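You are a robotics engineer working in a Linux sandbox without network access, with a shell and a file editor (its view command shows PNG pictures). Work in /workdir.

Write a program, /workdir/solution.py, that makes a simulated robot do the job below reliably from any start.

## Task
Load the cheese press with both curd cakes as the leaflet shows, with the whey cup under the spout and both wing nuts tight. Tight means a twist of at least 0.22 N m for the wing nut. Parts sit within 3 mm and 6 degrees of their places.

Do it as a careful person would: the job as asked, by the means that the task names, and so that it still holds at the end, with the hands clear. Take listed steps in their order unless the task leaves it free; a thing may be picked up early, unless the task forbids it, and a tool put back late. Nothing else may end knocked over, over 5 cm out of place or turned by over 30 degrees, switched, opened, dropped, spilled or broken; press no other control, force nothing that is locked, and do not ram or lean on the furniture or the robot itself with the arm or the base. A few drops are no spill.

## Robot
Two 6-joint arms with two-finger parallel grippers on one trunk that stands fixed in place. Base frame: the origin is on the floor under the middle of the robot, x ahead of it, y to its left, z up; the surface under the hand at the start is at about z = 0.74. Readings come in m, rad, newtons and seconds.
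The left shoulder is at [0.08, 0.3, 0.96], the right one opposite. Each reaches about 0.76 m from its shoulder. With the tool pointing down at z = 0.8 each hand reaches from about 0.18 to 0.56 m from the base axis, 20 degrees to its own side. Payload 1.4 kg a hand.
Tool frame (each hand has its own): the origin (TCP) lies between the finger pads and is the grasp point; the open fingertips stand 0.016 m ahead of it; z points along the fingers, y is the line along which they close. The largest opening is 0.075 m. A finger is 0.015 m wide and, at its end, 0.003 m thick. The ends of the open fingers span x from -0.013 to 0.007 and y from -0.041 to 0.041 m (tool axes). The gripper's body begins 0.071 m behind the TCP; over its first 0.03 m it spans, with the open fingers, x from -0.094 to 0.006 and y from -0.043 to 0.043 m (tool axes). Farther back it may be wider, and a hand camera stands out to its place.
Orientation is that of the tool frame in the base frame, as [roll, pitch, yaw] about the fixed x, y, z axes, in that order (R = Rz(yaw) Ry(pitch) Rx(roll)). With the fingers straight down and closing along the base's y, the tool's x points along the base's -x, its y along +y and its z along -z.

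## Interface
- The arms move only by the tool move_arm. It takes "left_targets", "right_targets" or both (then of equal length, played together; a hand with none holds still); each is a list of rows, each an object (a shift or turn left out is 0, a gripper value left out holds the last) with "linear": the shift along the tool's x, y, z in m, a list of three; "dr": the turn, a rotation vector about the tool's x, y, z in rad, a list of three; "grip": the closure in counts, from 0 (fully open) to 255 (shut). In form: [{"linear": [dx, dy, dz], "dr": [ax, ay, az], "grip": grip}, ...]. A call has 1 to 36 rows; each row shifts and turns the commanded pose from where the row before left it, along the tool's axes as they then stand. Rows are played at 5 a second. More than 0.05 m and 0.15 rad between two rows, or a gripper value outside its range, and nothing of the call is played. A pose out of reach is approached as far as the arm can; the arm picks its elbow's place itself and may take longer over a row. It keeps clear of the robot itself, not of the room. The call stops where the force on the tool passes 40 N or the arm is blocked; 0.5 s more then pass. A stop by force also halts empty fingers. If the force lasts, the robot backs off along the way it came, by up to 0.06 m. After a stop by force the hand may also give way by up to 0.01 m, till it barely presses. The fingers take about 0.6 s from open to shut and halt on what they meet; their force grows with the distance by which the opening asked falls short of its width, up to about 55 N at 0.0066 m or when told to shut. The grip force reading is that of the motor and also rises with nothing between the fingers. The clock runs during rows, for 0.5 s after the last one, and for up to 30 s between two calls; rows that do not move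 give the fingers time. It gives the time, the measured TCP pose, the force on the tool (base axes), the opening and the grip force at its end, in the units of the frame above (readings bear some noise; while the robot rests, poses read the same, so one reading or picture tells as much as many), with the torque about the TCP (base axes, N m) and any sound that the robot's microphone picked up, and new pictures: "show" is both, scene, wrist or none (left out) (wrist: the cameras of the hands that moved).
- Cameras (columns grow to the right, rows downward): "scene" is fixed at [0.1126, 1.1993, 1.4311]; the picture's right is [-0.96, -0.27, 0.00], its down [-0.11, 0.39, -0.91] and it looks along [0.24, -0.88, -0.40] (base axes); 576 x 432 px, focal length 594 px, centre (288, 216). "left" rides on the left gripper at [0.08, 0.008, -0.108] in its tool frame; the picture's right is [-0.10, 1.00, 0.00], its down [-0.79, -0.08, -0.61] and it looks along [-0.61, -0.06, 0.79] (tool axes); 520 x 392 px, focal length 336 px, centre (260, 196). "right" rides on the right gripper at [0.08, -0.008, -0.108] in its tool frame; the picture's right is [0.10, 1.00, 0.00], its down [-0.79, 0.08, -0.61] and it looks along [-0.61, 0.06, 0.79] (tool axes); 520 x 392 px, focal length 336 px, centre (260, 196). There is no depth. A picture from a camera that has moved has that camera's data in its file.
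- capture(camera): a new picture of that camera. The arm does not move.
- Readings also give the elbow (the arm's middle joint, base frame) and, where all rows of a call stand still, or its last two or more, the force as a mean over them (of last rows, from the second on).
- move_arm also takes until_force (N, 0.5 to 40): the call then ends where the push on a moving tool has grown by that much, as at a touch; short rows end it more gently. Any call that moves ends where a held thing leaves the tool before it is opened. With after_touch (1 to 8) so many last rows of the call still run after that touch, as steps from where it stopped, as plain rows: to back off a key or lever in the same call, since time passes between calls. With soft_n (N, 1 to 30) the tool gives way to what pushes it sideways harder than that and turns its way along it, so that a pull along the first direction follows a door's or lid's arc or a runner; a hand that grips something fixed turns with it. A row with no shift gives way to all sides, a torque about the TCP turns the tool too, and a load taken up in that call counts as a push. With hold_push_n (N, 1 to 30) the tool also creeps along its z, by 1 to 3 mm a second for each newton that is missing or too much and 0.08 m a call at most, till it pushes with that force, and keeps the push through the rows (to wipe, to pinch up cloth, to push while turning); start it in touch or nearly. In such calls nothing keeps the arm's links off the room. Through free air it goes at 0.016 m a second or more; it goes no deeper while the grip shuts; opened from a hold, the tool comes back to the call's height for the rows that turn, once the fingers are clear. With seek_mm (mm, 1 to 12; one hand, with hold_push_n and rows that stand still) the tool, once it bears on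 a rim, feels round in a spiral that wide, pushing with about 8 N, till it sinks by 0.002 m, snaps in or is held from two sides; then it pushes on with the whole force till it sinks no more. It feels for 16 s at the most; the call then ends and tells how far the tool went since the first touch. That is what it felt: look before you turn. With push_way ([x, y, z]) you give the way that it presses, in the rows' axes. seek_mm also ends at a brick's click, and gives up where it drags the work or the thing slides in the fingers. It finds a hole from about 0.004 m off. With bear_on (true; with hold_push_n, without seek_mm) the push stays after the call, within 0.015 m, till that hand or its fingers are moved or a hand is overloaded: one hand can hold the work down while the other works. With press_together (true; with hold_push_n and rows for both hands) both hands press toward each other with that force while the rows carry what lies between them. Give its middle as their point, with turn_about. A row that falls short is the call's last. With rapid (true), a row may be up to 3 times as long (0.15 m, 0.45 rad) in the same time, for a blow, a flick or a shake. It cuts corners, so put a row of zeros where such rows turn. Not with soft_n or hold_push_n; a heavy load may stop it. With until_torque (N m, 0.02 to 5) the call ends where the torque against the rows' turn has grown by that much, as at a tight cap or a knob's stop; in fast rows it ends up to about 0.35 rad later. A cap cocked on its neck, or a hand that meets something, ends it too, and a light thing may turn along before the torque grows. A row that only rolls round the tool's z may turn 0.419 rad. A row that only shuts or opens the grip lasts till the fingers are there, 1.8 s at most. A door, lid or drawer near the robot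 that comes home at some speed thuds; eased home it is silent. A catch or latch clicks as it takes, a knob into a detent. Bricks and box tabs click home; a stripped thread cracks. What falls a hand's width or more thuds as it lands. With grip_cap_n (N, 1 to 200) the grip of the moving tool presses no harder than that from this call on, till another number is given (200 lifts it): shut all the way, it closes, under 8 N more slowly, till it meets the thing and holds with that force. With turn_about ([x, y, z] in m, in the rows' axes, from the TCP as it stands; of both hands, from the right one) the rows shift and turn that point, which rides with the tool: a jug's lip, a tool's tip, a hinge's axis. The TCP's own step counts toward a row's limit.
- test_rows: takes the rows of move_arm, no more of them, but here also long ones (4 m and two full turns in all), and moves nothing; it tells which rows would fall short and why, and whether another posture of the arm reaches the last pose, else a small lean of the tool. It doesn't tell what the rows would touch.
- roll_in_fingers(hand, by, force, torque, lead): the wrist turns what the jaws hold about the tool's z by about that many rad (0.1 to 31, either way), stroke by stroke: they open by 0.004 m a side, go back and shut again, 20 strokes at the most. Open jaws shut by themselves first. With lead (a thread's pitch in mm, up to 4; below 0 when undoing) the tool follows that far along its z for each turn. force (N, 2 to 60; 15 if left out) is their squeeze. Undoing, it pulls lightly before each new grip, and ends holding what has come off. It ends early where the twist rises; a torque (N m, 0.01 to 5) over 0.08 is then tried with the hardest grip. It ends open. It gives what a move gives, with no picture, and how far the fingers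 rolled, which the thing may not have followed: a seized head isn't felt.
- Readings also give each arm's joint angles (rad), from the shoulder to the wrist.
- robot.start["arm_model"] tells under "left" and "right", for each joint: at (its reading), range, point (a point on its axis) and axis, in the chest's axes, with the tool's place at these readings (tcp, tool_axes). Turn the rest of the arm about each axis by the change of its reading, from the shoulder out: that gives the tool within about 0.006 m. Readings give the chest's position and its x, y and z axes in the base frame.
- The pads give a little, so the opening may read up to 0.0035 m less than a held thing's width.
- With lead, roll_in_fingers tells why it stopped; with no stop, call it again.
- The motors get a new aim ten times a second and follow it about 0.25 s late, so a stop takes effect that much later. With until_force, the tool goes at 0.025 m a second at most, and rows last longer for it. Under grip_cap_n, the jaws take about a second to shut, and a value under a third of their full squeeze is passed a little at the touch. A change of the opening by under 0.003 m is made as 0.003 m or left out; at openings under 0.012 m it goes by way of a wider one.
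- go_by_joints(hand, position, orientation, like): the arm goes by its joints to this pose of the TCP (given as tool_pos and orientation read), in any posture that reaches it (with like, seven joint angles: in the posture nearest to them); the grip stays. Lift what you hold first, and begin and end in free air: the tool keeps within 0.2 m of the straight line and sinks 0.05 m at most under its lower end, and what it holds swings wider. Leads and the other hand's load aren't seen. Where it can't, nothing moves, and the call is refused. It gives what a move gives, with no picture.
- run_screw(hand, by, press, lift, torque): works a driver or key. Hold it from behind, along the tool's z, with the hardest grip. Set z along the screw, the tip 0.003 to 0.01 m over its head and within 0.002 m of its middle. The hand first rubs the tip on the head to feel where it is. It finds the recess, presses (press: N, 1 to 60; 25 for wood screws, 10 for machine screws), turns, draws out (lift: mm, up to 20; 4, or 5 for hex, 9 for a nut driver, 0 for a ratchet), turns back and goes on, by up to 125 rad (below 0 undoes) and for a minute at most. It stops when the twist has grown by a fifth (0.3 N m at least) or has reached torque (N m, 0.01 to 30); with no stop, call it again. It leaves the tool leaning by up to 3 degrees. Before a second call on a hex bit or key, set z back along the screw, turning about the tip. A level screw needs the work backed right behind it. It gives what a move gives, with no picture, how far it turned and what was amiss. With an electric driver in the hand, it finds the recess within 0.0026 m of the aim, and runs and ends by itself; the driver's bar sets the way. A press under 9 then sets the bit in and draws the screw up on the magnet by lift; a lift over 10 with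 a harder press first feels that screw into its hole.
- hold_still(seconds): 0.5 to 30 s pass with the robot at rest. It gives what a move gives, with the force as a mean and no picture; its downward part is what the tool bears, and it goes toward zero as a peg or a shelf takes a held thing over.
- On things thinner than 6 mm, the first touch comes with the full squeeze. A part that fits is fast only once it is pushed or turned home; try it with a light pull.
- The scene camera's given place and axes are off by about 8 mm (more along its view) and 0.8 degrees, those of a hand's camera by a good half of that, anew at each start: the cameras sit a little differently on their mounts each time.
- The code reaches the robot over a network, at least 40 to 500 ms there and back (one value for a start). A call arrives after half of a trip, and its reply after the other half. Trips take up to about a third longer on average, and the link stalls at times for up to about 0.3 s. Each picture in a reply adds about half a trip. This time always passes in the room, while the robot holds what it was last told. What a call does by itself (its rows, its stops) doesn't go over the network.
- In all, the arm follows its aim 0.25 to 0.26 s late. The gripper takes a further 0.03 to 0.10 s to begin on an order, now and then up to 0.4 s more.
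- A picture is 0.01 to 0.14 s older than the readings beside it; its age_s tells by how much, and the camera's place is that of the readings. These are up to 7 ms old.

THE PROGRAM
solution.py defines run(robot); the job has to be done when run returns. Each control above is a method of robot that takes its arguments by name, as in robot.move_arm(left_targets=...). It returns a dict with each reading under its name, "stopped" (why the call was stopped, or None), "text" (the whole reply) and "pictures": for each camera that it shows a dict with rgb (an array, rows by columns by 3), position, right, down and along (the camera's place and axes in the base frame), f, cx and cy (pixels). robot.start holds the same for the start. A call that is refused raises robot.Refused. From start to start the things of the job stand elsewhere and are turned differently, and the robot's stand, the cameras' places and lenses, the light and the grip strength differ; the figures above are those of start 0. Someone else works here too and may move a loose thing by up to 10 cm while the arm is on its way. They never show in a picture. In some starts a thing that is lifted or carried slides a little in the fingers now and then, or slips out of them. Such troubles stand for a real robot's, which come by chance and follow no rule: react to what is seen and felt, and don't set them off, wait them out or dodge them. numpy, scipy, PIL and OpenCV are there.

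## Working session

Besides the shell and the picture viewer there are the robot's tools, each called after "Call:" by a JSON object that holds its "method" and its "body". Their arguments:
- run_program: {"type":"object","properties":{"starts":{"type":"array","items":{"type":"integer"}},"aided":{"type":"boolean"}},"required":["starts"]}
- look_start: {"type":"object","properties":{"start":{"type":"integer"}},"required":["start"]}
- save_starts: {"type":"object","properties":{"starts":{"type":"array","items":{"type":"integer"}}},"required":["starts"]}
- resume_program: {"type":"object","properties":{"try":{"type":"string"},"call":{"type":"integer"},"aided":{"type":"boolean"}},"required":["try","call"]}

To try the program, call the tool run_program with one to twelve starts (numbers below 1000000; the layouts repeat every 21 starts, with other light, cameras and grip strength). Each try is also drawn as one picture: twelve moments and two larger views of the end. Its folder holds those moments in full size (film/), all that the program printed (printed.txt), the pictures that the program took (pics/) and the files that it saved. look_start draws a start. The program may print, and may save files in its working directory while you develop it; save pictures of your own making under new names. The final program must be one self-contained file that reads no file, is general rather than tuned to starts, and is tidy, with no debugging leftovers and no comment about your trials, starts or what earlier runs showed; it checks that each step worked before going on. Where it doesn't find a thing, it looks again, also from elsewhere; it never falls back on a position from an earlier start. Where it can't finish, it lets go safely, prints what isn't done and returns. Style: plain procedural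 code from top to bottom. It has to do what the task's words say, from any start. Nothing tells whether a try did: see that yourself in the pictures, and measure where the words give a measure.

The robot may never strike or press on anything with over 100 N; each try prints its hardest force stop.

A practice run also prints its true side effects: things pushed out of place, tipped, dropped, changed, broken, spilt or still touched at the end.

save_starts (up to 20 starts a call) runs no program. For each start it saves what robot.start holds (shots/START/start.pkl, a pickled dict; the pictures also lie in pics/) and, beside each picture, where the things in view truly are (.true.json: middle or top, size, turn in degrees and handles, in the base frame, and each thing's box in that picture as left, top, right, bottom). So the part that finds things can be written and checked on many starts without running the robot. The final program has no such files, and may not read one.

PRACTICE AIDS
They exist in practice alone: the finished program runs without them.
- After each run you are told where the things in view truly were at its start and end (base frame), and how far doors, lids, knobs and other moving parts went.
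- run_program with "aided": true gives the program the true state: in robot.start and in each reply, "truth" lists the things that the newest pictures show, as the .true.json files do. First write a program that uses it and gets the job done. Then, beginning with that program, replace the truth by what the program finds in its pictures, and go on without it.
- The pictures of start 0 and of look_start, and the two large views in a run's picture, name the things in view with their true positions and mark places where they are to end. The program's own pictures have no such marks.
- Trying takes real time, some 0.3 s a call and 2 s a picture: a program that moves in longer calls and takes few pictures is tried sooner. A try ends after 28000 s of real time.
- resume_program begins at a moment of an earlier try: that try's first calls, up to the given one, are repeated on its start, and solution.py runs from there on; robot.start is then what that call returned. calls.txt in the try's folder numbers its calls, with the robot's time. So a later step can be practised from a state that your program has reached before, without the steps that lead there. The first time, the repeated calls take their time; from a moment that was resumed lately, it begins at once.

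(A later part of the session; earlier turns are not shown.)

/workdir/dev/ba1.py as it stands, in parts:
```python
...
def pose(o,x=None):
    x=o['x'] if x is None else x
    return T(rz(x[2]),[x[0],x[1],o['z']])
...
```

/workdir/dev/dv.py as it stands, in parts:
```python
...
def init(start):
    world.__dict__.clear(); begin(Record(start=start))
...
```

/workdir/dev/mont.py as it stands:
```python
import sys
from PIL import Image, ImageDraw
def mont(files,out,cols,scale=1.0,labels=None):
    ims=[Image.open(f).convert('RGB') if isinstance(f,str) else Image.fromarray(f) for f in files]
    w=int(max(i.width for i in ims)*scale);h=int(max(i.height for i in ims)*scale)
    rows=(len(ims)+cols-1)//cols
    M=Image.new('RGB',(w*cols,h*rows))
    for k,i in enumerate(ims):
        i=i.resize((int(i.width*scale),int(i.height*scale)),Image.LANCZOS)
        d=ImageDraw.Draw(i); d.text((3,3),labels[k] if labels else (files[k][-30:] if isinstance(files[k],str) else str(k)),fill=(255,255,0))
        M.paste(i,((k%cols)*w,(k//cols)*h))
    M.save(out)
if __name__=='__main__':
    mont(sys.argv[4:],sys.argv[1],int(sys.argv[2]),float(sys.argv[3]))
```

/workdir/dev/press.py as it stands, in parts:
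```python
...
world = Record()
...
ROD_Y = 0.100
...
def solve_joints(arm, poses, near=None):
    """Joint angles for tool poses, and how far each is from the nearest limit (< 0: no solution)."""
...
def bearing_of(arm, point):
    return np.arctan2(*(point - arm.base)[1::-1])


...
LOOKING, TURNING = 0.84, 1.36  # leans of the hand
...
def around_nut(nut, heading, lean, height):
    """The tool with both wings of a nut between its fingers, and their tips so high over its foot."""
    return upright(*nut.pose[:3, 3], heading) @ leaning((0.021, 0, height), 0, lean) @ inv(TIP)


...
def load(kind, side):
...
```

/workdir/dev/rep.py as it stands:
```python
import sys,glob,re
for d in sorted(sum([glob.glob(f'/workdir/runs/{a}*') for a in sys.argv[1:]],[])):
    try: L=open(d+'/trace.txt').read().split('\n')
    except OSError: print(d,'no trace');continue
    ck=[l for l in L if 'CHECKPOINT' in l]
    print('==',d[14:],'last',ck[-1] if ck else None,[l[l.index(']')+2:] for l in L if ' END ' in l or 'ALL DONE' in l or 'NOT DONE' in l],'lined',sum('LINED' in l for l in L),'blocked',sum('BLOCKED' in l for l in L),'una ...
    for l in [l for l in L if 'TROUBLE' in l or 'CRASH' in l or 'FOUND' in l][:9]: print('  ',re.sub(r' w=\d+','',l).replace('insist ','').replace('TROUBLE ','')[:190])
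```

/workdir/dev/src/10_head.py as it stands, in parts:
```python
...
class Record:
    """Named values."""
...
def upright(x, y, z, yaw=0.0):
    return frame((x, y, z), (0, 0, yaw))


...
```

```bash
cd /workdir; python3 dev/rep.py 039 | grep -v "swing" | cut -c1-175; grep -n -m1 "does not go down" runs/039_start46/trace.txt
```

```text
== 039_start109 last [848 t=1846 w=2828] CHECKPOINT 12 ['ALL DONE', ' END cpu 150 MB 343'] lined 11 blocked 1 unal 0 strokes 31
== 039_start200 last [987 t=2559 w=3787] CHECKPOINT 12 ['ALL DONE', ' END cpu 175 MB 342'] lined 10 blocked 0 unal 0 strokes 43
   [201 t=455]  the fingers missed the cake < load fetch take shut_on
== 039_start201 last [808 t=1896 w=2832] CHECKPOINT 12 ['ALL DONE', ' END cpu 147 MB 341'] lined 10 blocked 0 unal 0 strokes 31
== 039_start202 last [905 t=1987 w=2985] CHECKPOINT 12 ['ALL DONE', ' END cpu 159 MB 339'] lined 10 blocked 0 unal 0 strokes 31
   [91 t=173]  the left arm stopped in row 8 (left hand): the held thing left the tool; the commanded pose is now the measured one < load fetch take rise follow play
   [95 t=178]  FOUND pan est [654.2 288.8 748.8] yaw -13.4 tilt 0.0 | true [658. 293. 749.] yaw -103.0 tilt 0
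   [100 t=186]  the pan is not where it was < load fetch take sight
   [103 t=190]  FOUND pan est [644.8 388.4 748.8] yaw -14.2 tilt 0.0 | true [647. 391. 749.] yaw -104.0 tilt 0
   [335 t=607]  the right arm stopped in row 5 (right hand): the held thing left the tool; the commanded pose is now the measured one < load_bar pass_bar travel follow play
   [339 t=613]  FOUND bar est [ 495.5 -386.7  748. ] yaw 3.7 tilt 0.0 | true [ 503. -386.  748.] yaw 4.0 tilt 0
== 039_start203 last [971 t=2156 w=3251] CHECKPOINT 12 ['ALL DONE', ' END cpu 159 MB 336'] lined 10 blocked 0 unal 3 strokes 41
   [51 t=106]  the cup is not where it was < load fetch take sight
   [54 t=111]  FOUND cup est [565.7 383.1 762. ] yaw 0.0 tilt 0.0 | true [557. 383. 762.] yaw -66.0 tilt 0
   [833 t=1844]  the right arm fell short of its aim < tighten_nuts screw stroke settle follow play
   [834 t=1845]  the right arm cannot reach that far < empty_hands draw_back way_out straight through
== 039_start204 last [1053 t=2361 w=3724] CHECKPOINT 12 ['ALL DONE', ' END cpu 324 MB 339'] lined 12 blocked 2 unal 1 strokes 31
   [88 t=161]  the pan is not where it was < load fetch take sight
   [91 t=165]  FOUND pan est [636.  215.3 748.8] yaw 9.7 tilt 0.0 | true [649. 220. 749.] yaw -80.0 tilt 0
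   [476 t=834]  the left arm stopped in row 11 (left hand): the held thing left the tool; the commanded pose is now the measured one < load put travel follow play
   [491 t=897]  FOUND nut est [406.4  34.8 756.1] yaw -151.3 tilt 164.5 | true [418.  38. 756.] yaw -150.0 tilt 164
   [503 t=930]  the fingers missed the nut < load fetch take shut_on
   [509 t=950]  the nut is not where it was < load fetch take sight
   [523 t=1014]  FOUND nut est [405.1  29.6 765.7] yaw 0.8 tilt 19.2 | true [420.  33. 756.] yaw -171.0 tilt 164
   [534 t=1034]  the nut is not where it was < load fetch take sight
   [556 t=1115]  FOUND nut est [331.5  -3.  751.3] yaw 121.9 tilt 179.2 | true [343.  -1. 751.] yaw 122.0 tilt 180
== 039_start205 last [356 t=661 w=1113] CHECKPOINT 09 ['NOT DONE the right nut', ' END cpu 185 MB 344'] lined 8 blocked 0 unal 0 strokes 0
   [373 t=703]  the right arm stopped in row 9 (right hand): the held thing left the tool; the commanded pose is now the measured one < load put travel follow play
   [385 t=751]  FOUND nut est [ 554.9 -306.6  748. ] yaw 99.8 tilt 125.4 | true [ 563. -303.  748.] yaw -81.0 tilt 125
   [396 t=773]  the fingers missed the nut < load fetch take shut_on
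   [401 t=783]  the right arm cannot reach that far < load fetch take travel
   [414 t=809]  the fingers missed the nut < load fetch take shut_on
   [419 t=820]  the nut is not where it was < load fetch take sight
   [430 t=866]  FOUND nut est [ 566.7 -307.3  749.1] yaw 98.2 tilt 90.5 | true [ 575. -304.  749.] yaw -82.0 tilt 90
   [443 t=892]  the fingers missed the nut < load fetch take shut_on
   [454 t=915]  the fingers missed the nut < load fetch take shut_on
== 039_start206 last [880 t=2011 w=3236] CHECKPOINT 12 ['ALL DONE', ' END cpu 152 MB 344'] lined 10 blocked 0 unal 1 strokes 31
== 039_start207 last [916 t=1997 w=2978] CHECKPOINT 12 ['ALL DONE', ' END cpu 165 MB 342'] lined 10 blocked 0 unal 1 strokes 36
   [179 t=335]  the fingers missed the cake < load fetch take shut_on
   [252 t=467]  the follower is not where it was < load fetch take sight
   [255 t=472]  FOUND follower est [ 572.7 -119.6  767. ] yaw 0.1 tilt 0.0 | true [ 569. -123.  767.] yaw -108.0 tilt 0
== 039_start208 last [1054 t=2294 w=3510] CHECKPOINT 12 ['ALL DONE', ' END cpu 178 MB 344'] lined 14 blocked 4 unal 3 strokes 35
   [51 t=106]  the cup is not where it was < load fetch take sight
   [54 t=112]  FOUND cup est [375.  394.2 762. ] yaw -0.1 tilt 0.0 | true [388. 394. 762.] yaw -88.0 tilt 0
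== 039_start46 last [2133 t=4718 w=7851] CHECKPOINT 12 ['ALL DONE', ' END cpu 275 MB 338'] lined 11 blocked 1 unal 0 strokes 134
   [239 t=449]  the follower is not where it was < load fetch take sight
   [242 t=454]  FOUND follower est [ 557.3 -169.8  767. ] yaw -0.0 tilt 0.0 | true [ 552. -180.  767.] yaw -69.0 tilt 0
   [1233 t=2732]  the left nut does not go down < tighten_nuts screw
   [1602 t=3549]  the left nut does not go down < tighten_nuts screw
   [1970 t=4362]  the left nut does not go down < tighten_nuts screw
684:[1233 t=2732 w=4339]  TROUBLE the left nut does not go down < insist tighten_nuts screw
```

```bash
cd /workdir; grep -nE "STROKE|twist|grip \(0,|settle|SCREW|TROUBLE" runs/039_start46/trace.txt | awk -F: '$1>440 && $1<560' | sed 's/nut est \[[^]]*\]//; s/tilt [0-9.]*//g; s/ w=[0-9]*//' | cut -c1-130 | head -75; echo ...;  grep -nE "STROKE|twist|grip \(0,|settle|SCREW|TROUBLE" runs/039_start46/trace.txt | tail -24 | sed 's/nut est \[[^]]*\]//; s/tilt [0-9.]*//g; s/ w=[0-9]*//' | cut -c1-130
```

```text
441:[747 t=1627]  grip (0, 28) -> 0.0156 22.3
443:[756 t=1649]  STROKE l False 0.0011  yaw -66.4  | true [538. 150. 936.] yaw 112.0 
444:[759 t=1658]  settle True 2 calls [0.1 0.8 0.5] [-10.  11.  -5.]
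445:[760 t=1662]  grip (0, 28) -> 0.0156 29.5
447:[769 t=1683]  STROKE l False 0.0008  yaw 112.8  | true [538. 150. 936.] yaw -68.0 
448:[770 t=1687]  SCREW (1, np.float64(0.18713131716610618)) (False, True)
451:[779 t=1709]  settle True 2 calls [ 0.5 -1.5 -1.2] [-19. -15.  -5.]
452:[780 t=1711]  grip (0, 28) -> 0.0216 0.1
453:[783 t=1717]  twist -0.05 0.0156 29.3
455:[792 t=1738]  STROKE r False 0.0005  yaw -20.7  | true [538. -50. 936.] yaw 158.0 
456:[793 t=1742]  SCREW (-1, np.float64(0.1868044043695267)) (False, True)
459:[801 t=1762]  settle True 1 calls [ 0.2 -1.3  0.9] [ -2.   4. -16.]
460:[802 t=1764]  grip (0, 28) -> 0.0384 23.3
461:[803 t=1765]  grip (0, 55) -> 0.0384 57.8
462:[804 t=1767]  TROUBLE the left arm stopped in row 3 (left hand): the held thing left the tool; the commanded pose is now the m
464:[807 t=1773]  STROKE l False 0.0006  yaw 63.1  | true [538. 150. 936.] yaw -119.0 
465:[809 t=1780]  settle True 1 calls [ 0.1 -0.2  1.4] [-14.   7.  -8.]
466:[810 t=1783]  grip (0, 28) -> 0.0248 27.4
467:[813 t=1789]  twist 0.63 0.0232 27.2
468:[814 t=1790]  grip (0, 39.48) -> 0.0232 32.4
469:[817 t=1796]  twist 0.86 0.0212 31.8
470:[818 t=1797]  grip (0, 55.666799999999995) -> 0.02 52.0
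471:[821 t=1803]  twist 1.32 0.016 59.6
473:[829 t=1822]  STROKE l False 0.0002  yaw -58.7  | true [538. 150. 936.] yaw 120.0 
474:[830 t=1826]  SCREW (1, np.float64(0.18645984068745688)) (False, True)
477:[838 t=1846]  grip (0, 28) -> 0.0388 23.4
478:[839 t=1848]  grip (0, 55) -> 0.0384 58.1
479:[840 t=1850]  TROUBLE the right arm stopped in row 4 (right hand): the held thing left the tool; the commanded pose is now the
481:[843 t=1856]  STROKE r False 0.0006  yaw -74.7  | true [538. -50. 936.] yaw 105.0 
482:[846 t=1864]  settle True 2 calls [ 0.8 -0.   0. ] [-22.  -4. -12.]
483:[847 t=1867]  grip (0, 28) -> 0.0256 28.5
484:[850 t=1873]  twist 0.64 0.0248 23.9
485:[851 t=1874]  grip (0, 39.48) -> 0.0244 33.8
486:[854 t=1880]  twist 0.81 0.0232 33.8
487:[855 t=1881]  grip (0, 55.666799999999995) -> 0.022 53.2
488:[858 t=1887]  twist 1.35 0.018 42.1
490:[866 t=1906]  STROKE r False 0.0004  yaw 160.9  | true [538. -50. 936.] yaw -21.0 
491:[870 t=1918]  settle True 3 calls [-1.4 -0.1 -0.3] [-26.  -2.  -6.]
492:[871 t=1920]  grip (0, 28) -> 0.0392 23.4
493:[872 t=1921]  grip (0, 55) -> 0.0388 57.8
494:[873 t=1923]  TROUBLE the right arm stopped in row 5 (right hand): the held thing left the tool; the commanded pose is now the
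495:[876 t=1929]  twist 1.74 0.0256 58.9
496:[879 t=1935]  twist 1.81 0.0256 58.9
498:[882 t=1940]  STROKE r True 0.0005  yaw 117.6  | true [538. -50. 936.] yaw -61.0 
499:[883 t=1944]  SCREW (-1, np.float64(0.18611653158284255)) (np.True_, True)
502:[891 t=1964]  settle True 1 calls [ 0.3 -2.9  0.1] [-29.   2. -18.]
503:[892 t=1966]  grip (0, 28) -> 0.0408 28.4
504:[893 t=1968]  grip (0, 55) -> 0.0404 56.9
505:[897 t=1976]  twist 0.43 0.0408 59.3
507:[900 t=1982]  STROKE l False 0.0007  yaw -59.6  | true [538. 150. 936.] yaw 120.0 
508:[902 t=1989]  settle True 1 calls [-0.6 -2.1  1.1] [ -9.   3. -10.]
509:[903 t=1991]  grip (0, 28) -> 0.0404 28.6
510:[904 t=1993]  grip (0, 55) -> 0.04 57.3
511:[908 t=2001]  twist 0.49 0.0412 58.6
513:[911 t=2006]  STROKE l False 0.0007  yaw -59.4  | true [538. 150. 936.] yaw 120.0 
514:[915 t=2018]  settle True 3 calls [-0.3  0.8 -0.7] [ 8. -4. -5.]
515:[916 t=2020]  grip (0, 28) -> 0.04 28.7
516:[917 t=2021]  grip (0, 55) -> 0.0396 58.6
517:[921 t=2029]  twist 0.43 0.0408 59.1
519:[924 t=2035]  STROKE l False 0.0003  yaw -58.6  | true [538. 150. 936.] yaw 120.0 
520:[926 t=2042]  settle True 1 calls [-1.9 -1.1 -1.3] [-19.  11. -10.]
521:[927 t=2045]  grip (0, 28) -> 0.0404 28.4
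522:[928 t=2046]  grip (0, 55) -> 0.04 57.6
523:[932 t=2054]  twist 0.36 0.0412 59.2
525:[935 t=2060]  STROKE l False 0.0005  yaw -59.6  | true [538. 150. 936.] yaw 120.0 
526:[937 t=2067]  settle True 1 calls [-0.2 -2.5  0.3] [-16.   8. -13.]
527:[938 t=2070]  grip (0, 28) -> 0.0404 28.9
528:[939 t=2071]  grip (0, 55) -> 0.0404 58.1
529:[943 t=2079]  twist 0.7 0.0412 58.9
531:[946 t=2084]  STROKE l False 0.0005  yaw -59.3  | true [538. 150. 936.] yaw 120.0 
532:[948 t=2092]  settle True 1 calls [-0.6 -2.7 -0.8] [-15.   2.  -9.]
533:[949 t=2094]  grip (0, 28) -> 0.0404 28.8
534:[950 t=2096]  grip (0, 55) -> 0.04 58.2
535:[954 t=2104]  twist 0.45 0.0412 59.1
537:[957 t=2110]  STROKE l False 0.0005  yaw -59.3  | true [538. 150. 936.] yaw 120.0 
...
1103:[2075 t=4590]  STROKE l False 0.0005  yaw -56.5  | true [538. 150. 936.] yaw 122.0 
1104:[2078 t=4600]  settle True 2 calls [-1.5 -0.5  0.3] [-21.  13.  -8.]
1105:[2079 t=4602]  grip (0, 28) -> 0.0408 22.8
1106:[2080 t=4604]  grip (0, 55) -> 0.0404 57.7
1107:[2084 t=4612]  twist 0.55 0.0408 59.1
1109:[2087 t=4617]  STROKE l False 0.0004  yaw -56.5  | true [538. 150. 936.] yaw 122.0 
1110:[2090 t=4627]  settle True 2 calls [-1.4 -0.7  1.4] [-10.  11.  -5.]
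1111:[2091 t=4629]  grip (0, 28) -> 0.0408 23.2
1112:[2092 t=4630]  grip (0, 55) -> 0.0404 58.5
1113:[2096 t=4638]  twist 0.75 0.0412 58.6
1115:[2099 t=4644]  STROKE l True 0.0005  yaw -56.5  | true [538. 150. 936.] yaw 122.0 
1116:[2100 t=4648]  SCREW (1, np.float64(0.18633005536707267)) (np.True_, True)
1119:[2108 t=4667]  settle True 1 calls [-1.5 -1.2 -1.4] [-32.  23. -23.]
1120:[2109 t=4670]  grip (0, 28) -> 0.026 22.6
1121:[2112 t=4676]  twist 0.81 0.0256 27.9
1122:[2113 t=4677]  grip (0, 39.48) -> 0.0256 34.2
1123:[2116 t=4683]  twist 0.88 0.0252 32.0
1124:[2117 t=4684]  grip (0, 55.666799999999995) -> 0.0248 56.3
1125:[2120 t=4690]  twist 1.46 0.0232 57.4
1126:[2123 t=4696]  twist 1.75 0.0228 56.4
1127:[2126 t=4702]  twist 1.86 0.0224 55.4
1128:[2129 t=4708]  twist 1.94 0.0224 54.5
1130:[2132 t=4713]  STROKE r True 0.0005  yaw 119.3  | true [538. -50. 936.] yaw -61.0 
1131:[2133 t=4718]  SCREW (-1, np.float64(0.18419510089552094)) (np.True_, np.False_)
```

```bash
cd /workdir/dev; cat > t.py <<'E'
from dv import *
L=pickle.load(open('/workdir/runs/039_start203/log.pkl','rb'))
init(L[0][2])
for px,py in ((.538,0),(.538,.05),(.538,-.05),(.588,0)):
  for arm in world.arms:
    nut=Record(pose=upright(px,py+arm.side*ROD_Y,0.925,0));mid=bearing_of(arm,nut.pose[:3,3])
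    o=[]
    for s in (-1.42,-1.30,-1.18,1.18,1.30):
        hs=np.linspace(0,s,12);q=None
        for h in hs: q,room=solve_joints(arm,around_nut(nut,mid+h,TURNING,0.004),q)
        o.append('%+.2f: %.2f %s'%(s,room[0],np.round(q[0,2:],2).tolist()))
    print(px,py,arm.name[0],' | '.join(o))
for k in range(828,836):
    m,kw,r=L[k]
    if m!='capture': print(k,len(kw.get('right_targets',[])),r['right_joint angles'],r['stopped'],[l for l in r['text'].split('\n') if 'reach' in l])
E
python3 t.py; cd ..;  grep -nE "STROKE|twist|grip \(0,|settle|SCREW|TROUBLE" runs/039_start203/trace.txt | tail -52 | sed 's/nut est \[[^]]*\]//; s/tilt [0-9.]*//g; s/ w=[0-9]*//' | grep -v settle | cut -c1-110
```

```text
0.538 0 l -1.42: -1.00 [0.29, 1.54, 0.24, -2.05] | -1.30: 0.05 [0.7, 1.43, 0.21, -1.64] | -1.18: 0.14 [1.29, 0.6, 0.23, -1.1] | +1.18: 0.15 [1.29, 0.62, 2.9, 1.11] | +1.30: 0.07 [0.72, 1.41, 2.92, 1.63]
0.538 0 r -1.42: -1.00 [0.29, 1.54, 2.89, 2.02] | -1.30: 0.07 [0.72, 1.41, 2.92, 1.63] | -1.18: 0.15 [1.29, 0.62, 2.9, 1.11] | +1.18: 0.14 [1.29, 0.61, 0.23, -1.1] | +1.30: 0.05 [0.7, 1.43, 0.21, -1.64]
0.538 0.05 l -1.42: -1.00 [0.29, 1.54, 0.25, -2.06] | -1.30: 0.09 [0.88, 1.38, 0.21, -1.69] | -1.18: 0.14 [1.39, 0.61, 0.23, -1.14] | +1.18: 0.15 [1.38, 0.62, 2.9, 1.15] | +1.30: 0.11 [0.89, 1.37, 2.92, 1.68]
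0.538 0.05 r -1.42: -1.00 [0.29, 1.54, 2.89, 1.96] | -1.30: -1.00 [0.29, 1.54, 2.92, 1.57] | -1.18: 0.16 [1.15, 0.64, 2.89, 1.07] | +1.18: 0.14 [1.16, 0.62, 0.24, -1.05] | +1.30: -1.00 [0.29, 1.54, 0.21, -1.58]
0.538 -0.05 l -1.42: -1.00 [0.29, 1.54, 0.24, -1.98] | -1.30: -1.00 [0.29, 1.54, 0.21, -1.58] | -1.18: 0.14 [1.16, 0.62, 0.24, -1.05] | +1.18: 0.16 [1.15, 0.64, 2.89, 1.07] | +1.30: -1.00 [0.29, 1.54, 2.92, 1.57]
0.538 -0.05 r -1.42: -1.00 [0.29, 1.54, 2.89, 2.06] | -1.30: 0.11 [0.9, 1.37, 2.92, 1.68] | -1.18: 0.14 [1.38, 0.62, 2.9, 1.15] | +1.18: 0.14 [1.39, 0.61, 0.23, -1.14] | +1.30: 0.09 [0.88, 1.39, 0.21, -1.69]
0.588 0 l -1.42: -1.00 [0.29, 1.54, 0.23, -1.91] | -1.30: -1.00 [0.29, 1.54, 0.21, -1.48] | -1.18: 0.15 [0.96, 0.66, 0.25, -1.0] | +1.18: 0.16 [0.95, 0.68, 2.89, 1.02] | +1.30: -1.00 [0.29, 1.54, 2.92, 1.45]
0.588 0 r -1.42: -1.00 [0.29, 1.54, 2.9, 1.89] | -1.30: -1.00 [0.29, 1.54, 2.92, 1.45] | -1.18: 0.16 [0.95, 0.68, 2.89, 1.02] | +1.18: 0.15 [0.96, 0.66, 0.25, -1.01] | +1.30: -1.00 [0.29, 1.54, 0.21, -1.48]
828 3 [0.592, 0.997, 0.0, 0.941, 0.562, 2.878, 0.88] None []
829 21 [0.335, 0.702, 0.0, 1.175, 0.44, 1.559, 0.012] None []
831 21 [0.089, 1.159, 0.0, 0.585, 0.974, 0.246, -1.033] None []
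832 5 [0.093, 1.288, 0.0, 0.316, 1.176, 0.234, -1.107] None []
833 5 [0.093, 1.286, 0.0, 0.312, 1.171, 0.234, -1.105] None ["right hand out of reach, approached as far as the arm can: row 1 (row 1: the arm can't take that pose from this posture; short by 0.005 m and 0.017 rad)"]
834 3 [0.093, 1.286, 0.0, 0.321, 1.171, 0.234, -1.105] None []
835 8 [0.091, 1.164, 0.0, 0.361, 1.134, 0.234, -1.11] None []
462:[817 t=1801]  STROKE r False 0.0014  yaw 94.6  | true [ 588. -100.  938.] yaw 96.0 
464:[822 t=1815]  grip (0, 28) -> 0.0151 25.4
466:[830 t=1835]  STROKE r False 0.0011  yaw -29.6  | true [ 588. -100.  938.] yaw -29.0 
469:[834 t=1845]  TROUBLE the right arm cannot reach that far < insist empty_hands draw_back way_out straight 
474:[845 t=1870]  grip (0, 28) -> 0.0386 24.6
475:[846 t=1871]  grip (0, 55) -> 0.0384 49.8
476:[847 t=1873]  TROUBLE the right arm stopped in row 7 (right hand): the held thing left the tool; the comma
478:[850 t=1879]  STROKE r False 0.0009  yaw -90.3  | true [ 588. -100.  938.] yaw -90.0 
480:[856 t=1893]  STROKE r False 0.0009  yaw -90.3  | true [ 588. -100.  938.] yaw -90.0 
482:[862 t=1906]  STROKE r False 0.0008  yaw -90.4  | true [ 588. -100.  938.] yaw -90.0 
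484:[868 t=1920]  STROKE r False 0.001  yaw -90.0  | true [ 588. -100.  938.] yaw -90.0 
486:[873 t=1932]  grip (0, 28) -> 0.0235 24.6
487:[876 t=1938]  twist 0.66 0.0182 24.0
488:[879 t=1944]  twist 0.43 0.0166 24.1
490:[886 t=1963]  STROKE r False 0.0013  yaw 131.7  | true [ 588. -100.  937.] yaw 133.0 
493:[894 t=1982]  STROKE r False 0.0009  yaw 69.0  | true [ 588. -100.  937.] yaw 69.0 
495:[899 t=1994]  grip (0, 28) -> 0.0252 23.8
496:[902 t=2000]  twist 0.61 0.0245 23.5
497:[903 t=2002]  grip (0, 39.48) -> 0.0235 37.2
498:[906 t=2008]  twist 0.76 0.0223 29.6
499:[907 t=2009]  grip (0, 55.666799999999995) -> 0.0209 43.9
500:[910 t=2015]  twist 0.82 0.0154 51.5
502:[917 t=2031]  STROKE r False 0.0011  yaw -25.0  | true [ 588. -100.  937.] yaw -25.0 
504:[923 t=2047]  STROKE r False 0.0012  yaw -24.6  | true [ 588. -100.  937.] yaw -25.0 
506:[928 t=2061]  grip (0, 28) -> 0.0396 25.1
507:[929 t=2062]  grip (0, 55) -> 0.0396 50.2
508:[933 t=2070]  twist 0.66 0.0403 51.0
510:[936 t=2076]  STROKE r False 0.0013  yaw -31.7  | true [ 588. -100.  937.] yaw -32.0 
512:[941 t=2090]  grip (0, 28) -> 0.0379 25.6
513:[942 t=2091]  grip (0, 55) -> 0.0377 50.2
514:[946 t=2100]  twist 0.77 0.0389 50.8
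516:[949 t=2105]  STROKE r True 0.0013  yaw -39.2  | true [ 588. -100.  937.] yaw -41.0 
517:[950 t=2110]  SCREW (-1, np.float64(0.18600228407896466)) (np.True_, True)
521:[960 t=2134]  grip (0, 28) -> 0.0235 24.7
522:[963 t=2140]  twist 0.78 0.023 25.4
523:[964 t=2141]  grip (0, 39.48) -> 0.0228 39.9
524:[967 t=2147]  twist 1.24 0.0228 39.2
526:[970 t=2152]  STROKE l True 0.0001  yaw -29.1  | true [588. 100. 935.] yaw -28.0 
527:[971 t=2156]  SCREW (1, np.float64(0.1841703268527215)) (np.True_, np.False_)
```

```bash
cd /workdir; ls; ls runs | tail -15; wc -l dev/src/*.py; cat dev/src/86_nuts.py
```

```text
dev
m.png
m2.png
pics
runs
shots
solution.py
start0
038_start206
038_start207
038_start208
038_start46
039_start109
039_start200
039_start201
039_start202
039_start203
039_start204
039_start205
039_start206
039_start207
039_start208
039_start46
   101 dev/src/10_head.py
   126 dev/src/20_shapes.py
    67 dev/src/25_parts.py
   221 dev/src/30_arm.py
   253 dev/src/40_vision.py
   124 dev/src/45_search.py
   166 dev/src/47_fallen.py
   218 dev/src/50_motion.py
   212 dev/src/60_look.py
   158 dev/src/70_plan.py
   236 dev/src/80_handle.py
   130 dev/src/84_bar.py
   146 dev/src/86_nuts.py
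   146 dev/src/90_job.py
  2304 total
# ---------------------------------------------------------------- the wing nuts

THREAD_START, PITCH = 0.192, 0.00125
ON_ROD = np.array([0.0004, 0.0004, 0.0005, 0.003, 0.003, 0.03])
LOOKING, TURNING = 0.84, 1.36  # leans of the hand
SWING = 1.18
ON_HUB, WEDGED = 0.0182, 0.034  # openings of the hand
FULL = 55
TIGHT, FIRM = 0.7, 1.1  # twists as read, well above the 0.22 asked for, because joint friction blurs them
TIP = frame(FINGER_BACK[0] * (1, 0, 1))


def heading_of(arm):
    return np.arctan2(*tool_of(arm)[1::-1, 2])


def gap_under(nut):
    return (inv(all_of('bar')[0].pose) @ nut.pose)[2, 3] - SHAPES['bar'].high[2]


def around_nut(nut, heading, lean, height):
    """The tool with both wings of a nut between its fingers, and their tips so high over its foot."""
    return upright(*nut.pose[:3, 3], heading) @ leaning((0.021, 0, height), 0, lean) @ inv(TIP)


def swing(arm, nut, heading, lean, height):
    """Carry the fingers round a nut.  It does no harm if they slide off its hub."""
    now = (heading_of(arm), np.arccos(-tool_of(arm)[2, 2]))
    stops = np.linspace(now, (heading, lean), int(norm(np.subtract(now, (heading, lean))) / 0.2) + 2)[1:]
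    path = through(arm, [around_nut(nut, *stop, height) for stop in stops])
    try:
        follow(arm, path, 0.033, free=False)
    except Slipped:
        pass


def see_nut(arm, nut):
    """Measure how high a nut is on its rod and how it is turned."""
    view = steady_view(arm)
    measure(view, world.press, 0.5, True)
    measure(view, all_of('bar')[0], 0.5, True)
    believed = upright(0, arm.side * ROD_Y, min(on_press(nut)[2, 3], THREAD_START), yaw_of(on_press(nut)))
    seen, others = inv(camera_of(view)) @ world.press.pose @ believed, blockers(view, nut)
    prior, turns = np.diag(np.square(ON_ROD * (1.5, 1.5, 1.5, 1, 1, 1))), np.radians(np.arange(-90, 90, 7.5))
    fits = [fit_edges(view, nut.shape, seen @ upright(0, 0, 0, turn), prior, others) for turn in turns]
    scores = [fit.share - 0.05 * abs(turn) if fit else 0 for fit, turn in zip(fits, turns)]
    best = np.argmax(scores)
    if scores[best] < 0.5:
        raise Trouble(f'the {arm.name} nut is not seen on its rod')
    tie_to_press(nut, believed @ upright(0, 0, 0, turns[best] + fits[best].x[5]), ON_ROD)
    measure(view, nut, 0.5)


def twist_on(arm, nut):
    """The torque with which the nut resists being tightened."""
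    twists = []
    for _ in range(3):
        take_reading(world.robot.hold_still(seconds=1.3))
        torque, force = world.reading[arm.name + '_wrist_torque'], world.reading[arm.name + '_contact_force']
        twists.append(torque + np.cross(tool_of(arm)[:3, 3] - nut.pose[:3, 3], force))
    return np.mean(twists, axis=0)[2]


def drive_nut(arm, nut, heading, end, height):
    """Shut the fingers on the wings at a slant and swing round; tells whether the nut is tight.
    A nut that resists pries the fingers apart, so their squeeze limits the twist.
    It is tight when it no longer creeps under a firm twist."""
    step, force = (0.45, 28) if gap_under(nut) < 0.002 else (np.pi, 15)
    set_grip(arm, 0, force)
    if arm.opening > WEDGED:
        force = FULL
        heading = end = max(heading - 0.3, end)
        set_grip(arm, 0, force)
        swing(arm, nut, heading, TURNING, height)
    for _ in range(30):
        if arm.opening < ON_HUB:
            if heading <= end:
                break
            heading = max(heading - step, end)
            swing(arm, nut, heading, TURNING, height)
            continue
        before = arm.opening
        twist = twist_on(arm, nut)
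        if arm.opening > ON_HUB and twist < FIRM and force < FULL:
            force *= 1.41
            set_grip(arm, 0, force)
        elif before - arm.opening < 0.00025:
            return twist > TIGHT
    return False


def stroke(arm, nut, least):
    """Turn a nut by up to half a turn and look at it again; tells whether it is tight.
    Wings that stand within a least angle of the end of the swing are taken from its start."""
    middle = bearing_of(arm, nut.pose[:3, 3])
    end = middle - SWING
    wings = end + least + (yaw_of(nut.pose) - least - end) % np.pi
    heading = np.clip(wings - 0.6, end + 0.3, middle + SWING)
    height, tight = np.clip(0.004 - gap_under(nut), 0.001, 0.004), False
    swing(arm, nut, heading, TURNING, height + 0.005)
    if settle(arm, around_nut(nut, heading, TURNING, height) @ TIP, TIP, 0.0018, (0.4, 0.4, 1, 0.01, 0.01, 0.01), 3):
        tight = drive_nut(arm, nut, heading, end, height)
        turned = heading_of(arm) + np.arcsin(min(arm.opening / 0.046, 1)) - wings
        nut.pose = nut.pose @ upright(0, 0, PITCH * turned / (2 * np.pi), turned)
        set_grip(arm, 0.06)
    swing(arm, nut, middle, LOOKING, 0.007)
    see_nut(arm, nut)
    return tight


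def screw(side, level):
    """Turn a nut till it is tight or down to a level; tells whether it is tight, and whether it turned."""
    arm, nut = world.arms[side < 0], world.placed['nut', side]
    rest(other_than(arm))
    set_grip(arm, 0.06)
    travel(arm, backed(around_nut(nut, bearing_of(arm, nut.pose[:3, 3]), LOOKING, 0.007), 0.06))
    look(arm)
    follow(arm, straight(arm, backed(tool_of(arm), -0.06)), 0.012)
    see_nut(arm, nut)
    yaw = yaw_of(nut.pose)
    for count in range(30):
        tight = stroke(arm, nut, 0.6 if count % 2 else 0.52)
        if tight or on_press(nut)[2, 3] < level:
            draw_back(arm, 0.06)
            return tight, count > 0 or not tight or abs(wrapped(yaw_of(nut.pose) - yaw, np.pi)) > 0.15
    raise Trouble(f'the {arm.name} nut does not go down')


def tighten_nuts():
    """Run the nuts down evenly, the higher one first, so that the bar stays level, till neither gives any more."""
    loose = set(SIDES)
    for _ in range(20):
        heights = {side: on_press(world.placed['nut', side])[2, 3] for side in SIDES}
        side = max(loose, key=heights.get)
        near = on_press(all_of('bar')[0])[2, 3] + SHAPES['bar'].high[2] + 0.002
        level = near if heights[side] > near + 0.001 else heights[-side] - 0.0002 if -side in loose else near - 0.004
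        tight, turned = screw(side, level)
        if turned:
            loose.add(-side)
        if tight:
            loose.remove(side)
        if not loose:
            return
    raise Trouble('the nuts keep giving')
```

```bash
cd /workdir; cat dev/src/90_job.py; cat dev/src/10_head.py
```

```text
# ---------------------------------------------------------------- the job

SYMMETRY = dict(pan=(0,), bar=(0, np.pi), nut=(0, np.pi))
AWKWARD = 9.0


def make_way(thing, plan_for, limit):
    """Move a thing, or else a neighbour, to a place where a plan for it opens up that costs less than a limit."""
    for mover in sorted(loose_things(), key=lambda other: norm((other.pose - thing.pose)[:2, 3]))[:4]:
        stood, turns = mover.pose, SYMMETRY.get(mover.kind, ANY)
        for place in free_places(mover):
            move = cheapest([plan_move(arm, mover, place, 0.02, turns) for arm in world.arms])
            mover.pose = place
            helps = move.cost < AWKWARD and plan_for(thing).cost < limit
            mover.pose = stood
            if helps:
                take(move)
                return set_down(mover, place @ upright(0, 0, 0, best_turn(mover, place, 0.02, turns)))


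def has_fallen(thing):
    return tilt_of(thing.pose) > 0.15 or thing.pose[2, 3] > TABLE + 0.02 or distance(PRESS, on_press(thing)[None, :3, 3]) < 0.008


def fetch(kind, plan_for):
    """Take the part of a kind that is easiest to bring to its place, but first one that has fallen."""
    parts = [thing for thing in loose_things() if thing.kind == kind]
    plan = cheapest([plan_for(thing) for thing in list(filter(has_fallen, parts)) or parts])
    thing = plan.thing
    for _ in range(4):
        if plan.cost > AWKWARD and has_fallen(thing):
            if plan_pick_up(thing).cost > 4 * AWKWARD:
                make_way(thing, plan_pick_up, 3 * AWKWARD)
            take(plan_pick_up(thing))
            set_down(thing, resting_pose(thing))
            plan = plan_for(thing)
    if plan.cost > AWKWARD:
        make_way(thing, plan_for, AWKWARD)
        plan = plan_for(thing)
    take(plan)
    return plan


def note_seated(kind):
    """Count as done the parts of a kind that are seen to sit in their seats."""
    for side, seat in open_seats(kind).items():
        for thing in loose_things():
            if thing.kind == kind and sits_in(thing, seat):
                world.placed[kind, side], thing.done = thing, True


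def load(kind, side):
    note_seated(kind)
    seat = open_seats(kind).get(side)
    if seat:
        goal, arms = over_seat(seat, seat.lowest), [arm for arm in world.arms if arm.side != -seat.rod]
        plan = fetch(kind, lambda part: cheapest([plan_move(arm, part, goal, seat.rise, seat.turns) for arm in arms]))
        put(plan.thing, seat)
        note_seated(kind)


def load_bar():
    bar = all_of('bar')[0]
    if not bar.holder:
        pass_bar(fetch('bar', lambda part: cheapest([plan_bar(part, arm) for arm in world.arms])))
    thread_bar(bar)
    bar.done = True


STEPS = [('finding the parts', find_parts), ('the cup', load, 'cup', 0), ('the pan', load, 'pan', 0),
         ('the right mould', load, 'mould', -1), ('the left mould', load, 'mould', 1),
         ('the left cake', load, 'cake', 1), ('the right cake', load, 'cake', -1),
         ('the left follower', load, 'follower', 1), ('the right follower', load, 'follower', -1),
         ('the bar', load_bar), ('the right nut', load, 'nut', -1), ('the left nut', load, 'nut', 1),
         ('tightening the nuts', tighten_nuts)]


def still_holds(arm):
    """Feel whether a hand has its part; one that is gone counts as lost."""
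    thing = arm.held
    if thing:
        set_grip(arm, 0, arm.way.force)
    if thing and arm.opening < 0.6 * arm.way.width:
        hand_over(thing, None)
        reset_thing(thing, upright(*thing.pose[:2, 3], TABLE, yaw_of(thing.pose)), STANDING)
        thing.lost, thing.unsure = True, thing.kind in HOLLOW
    return arm.held is not None


def empty_hands(keep_bar):
    """After a mishap: open and draw back, note what has dropped, and put down what is still held."""
    for arm in sorted(world.arms, key=lambda arm: arm.held is not None):
        if still_holds(arm):
            thing = arm.held
            rise(arm, 0.045)
            view = look(arm, thing)
            if not thing.share:
                search_fingers(view, thing)
            if not (keep_bar and arm.way.width == FLAT.width):
                rest(other_than(arm))
                set_down(thing, resting_pose(thing))
        elif clearance(tool_of(arm)[None], moving_skin(arm), obstacles(arm))[0] < 0.02:
            set_grip(arm, max(arm.opening, 0.06))
            draw_back(arm)


def insist(step, *arguments):
    """Do a step; after a mishap, sort things out and do it again.  Tells whether it got done."""
    mishaps = 0
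    while mishaps < 9:
        try:
            if mishaps:
                empty_hands(step is load_bar)
            for thing in 2 * world.things:
                if thing.lost and step is not withdraw:
                    find_again(thing)
                    check_ends(thing)
            step(*arguments)
            return True
        except (Trouble, world.robot.Refused) as trouble:
            print(f'Mishap: {trouble}.')
            mishaps += 4 if isinstance(trouble, Missing) else 1
    return False


def withdraw():
    empty_hands(False)
    for arm in world.arms:
        rest(arm)


def begin(robot):
    world.robot, world.reading, world.cov = robot, robot.start, np.zeros((0, 0))
    world.things, world.press, world.placed = [], None, {}
    world.arms = [make_arm('left', 1), make_arm('right', -1)]
    correct(np.zeros(len(world.cov)))
    take_reading(robot.start)


def run(robot):
    begin(robot)
    steps = list(STEPS)
    while steps and insist(*steps[0][1:]):
        steps.pop(0)
    insist(withdraw)
    print('Not done: ' + ', '.join(step[0] for step in steps) + '.' if steps else 'The press is loaded and both nuts are tight.')
"""Load the cheese press: cup, pan, moulds, cakes, followers, bar and wing nuts.

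The hand cameras do all the measuring.  The edges of simple solid models are fitted to each
picture, and one Kalman filter keeps the places of the parts together with the errors of the
arms and of the camera mounts.  Units are metres, radians and newtons.
"""
import heapq

import cv2
import numpy as np
from numpy.linalg import inv, norm
from scipy.spatial import ConvexHull
from scipy.spatial.distance import cdist
from scipy.spatial.transform import Rotation

TABLE = 0.74
OPEN = 0.075
JOINTS = [0, 1, 3, 4, 5, 6]
UP = np.array([0.0, 0.0, 1.0])


class Record:
    """Named values."""

    def __init__(self, **values):
        vars(self).update(values)


class Trouble(Exception):
    """A step that did not work."""


class Slipped(Trouble):
    """What the hand held has left it."""


class Missing(Trouble):
    """A part that a search of the whole table did not show."""


world = Record()


# ---------------------------------------------------------------- rigid motions

def frame(position=(0, 0, 0), turn=(0, 0, 0)):
    pose = np.eye(4)
    pose[:3, :3] = Rotation.from_rotvec(turn).as_matrix()
    pose[:3, 3] = position
    return pose


def upright(x, y, z, yaw=0.0):
    return frame((x, y, z), (0, 0, yaw))


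def leaning(position, heading, lean, spin=0.0):
    """Tool pose whose fingers lean from straight down toward the heading."""
    return (frame(position, (0, 0, heading)) @ frame(turn=(0, np.pi - lean, 0))
            @ frame(turn=(0, 0, spin)))


def shifted(pose, by):
    pose = np.array(pose)
    pose[..., :3, 3] += by
    return pose


def carry(pose, points):
    return points @ np.swapaxes(pose[..., :3, :3], -1, -2) + pose[..., None, :3, 3]


def turn_of(matrix):
    return Rotation.from_matrix(matrix[..., :3, :3]).as_rotvec()


def yaw_of(pose):
    return np.arctan2(pose[1, 0], pose[0, 0])


def tilt_of(pose):
    return np.arccos(np.clip(pose[..., 2, 2], -1, 1))


def wrapped(angle, period=2 * np.pi):
    return (angle + period / 2) % period - period / 2


def unit(vectors):
    return vectors / np.maximum(norm(vectors, axis=-1, keepdims=True), 1e-12)


def cross_matrix(v):
    return np.cross(np.eye(3), v)


def adjoint(pose):
    rot = pose[:3, :3]
    return np.block([[rot, cross_matrix(pose[:3, 3]) @ rot], [np.zeros((3, 3)), rot]])
```

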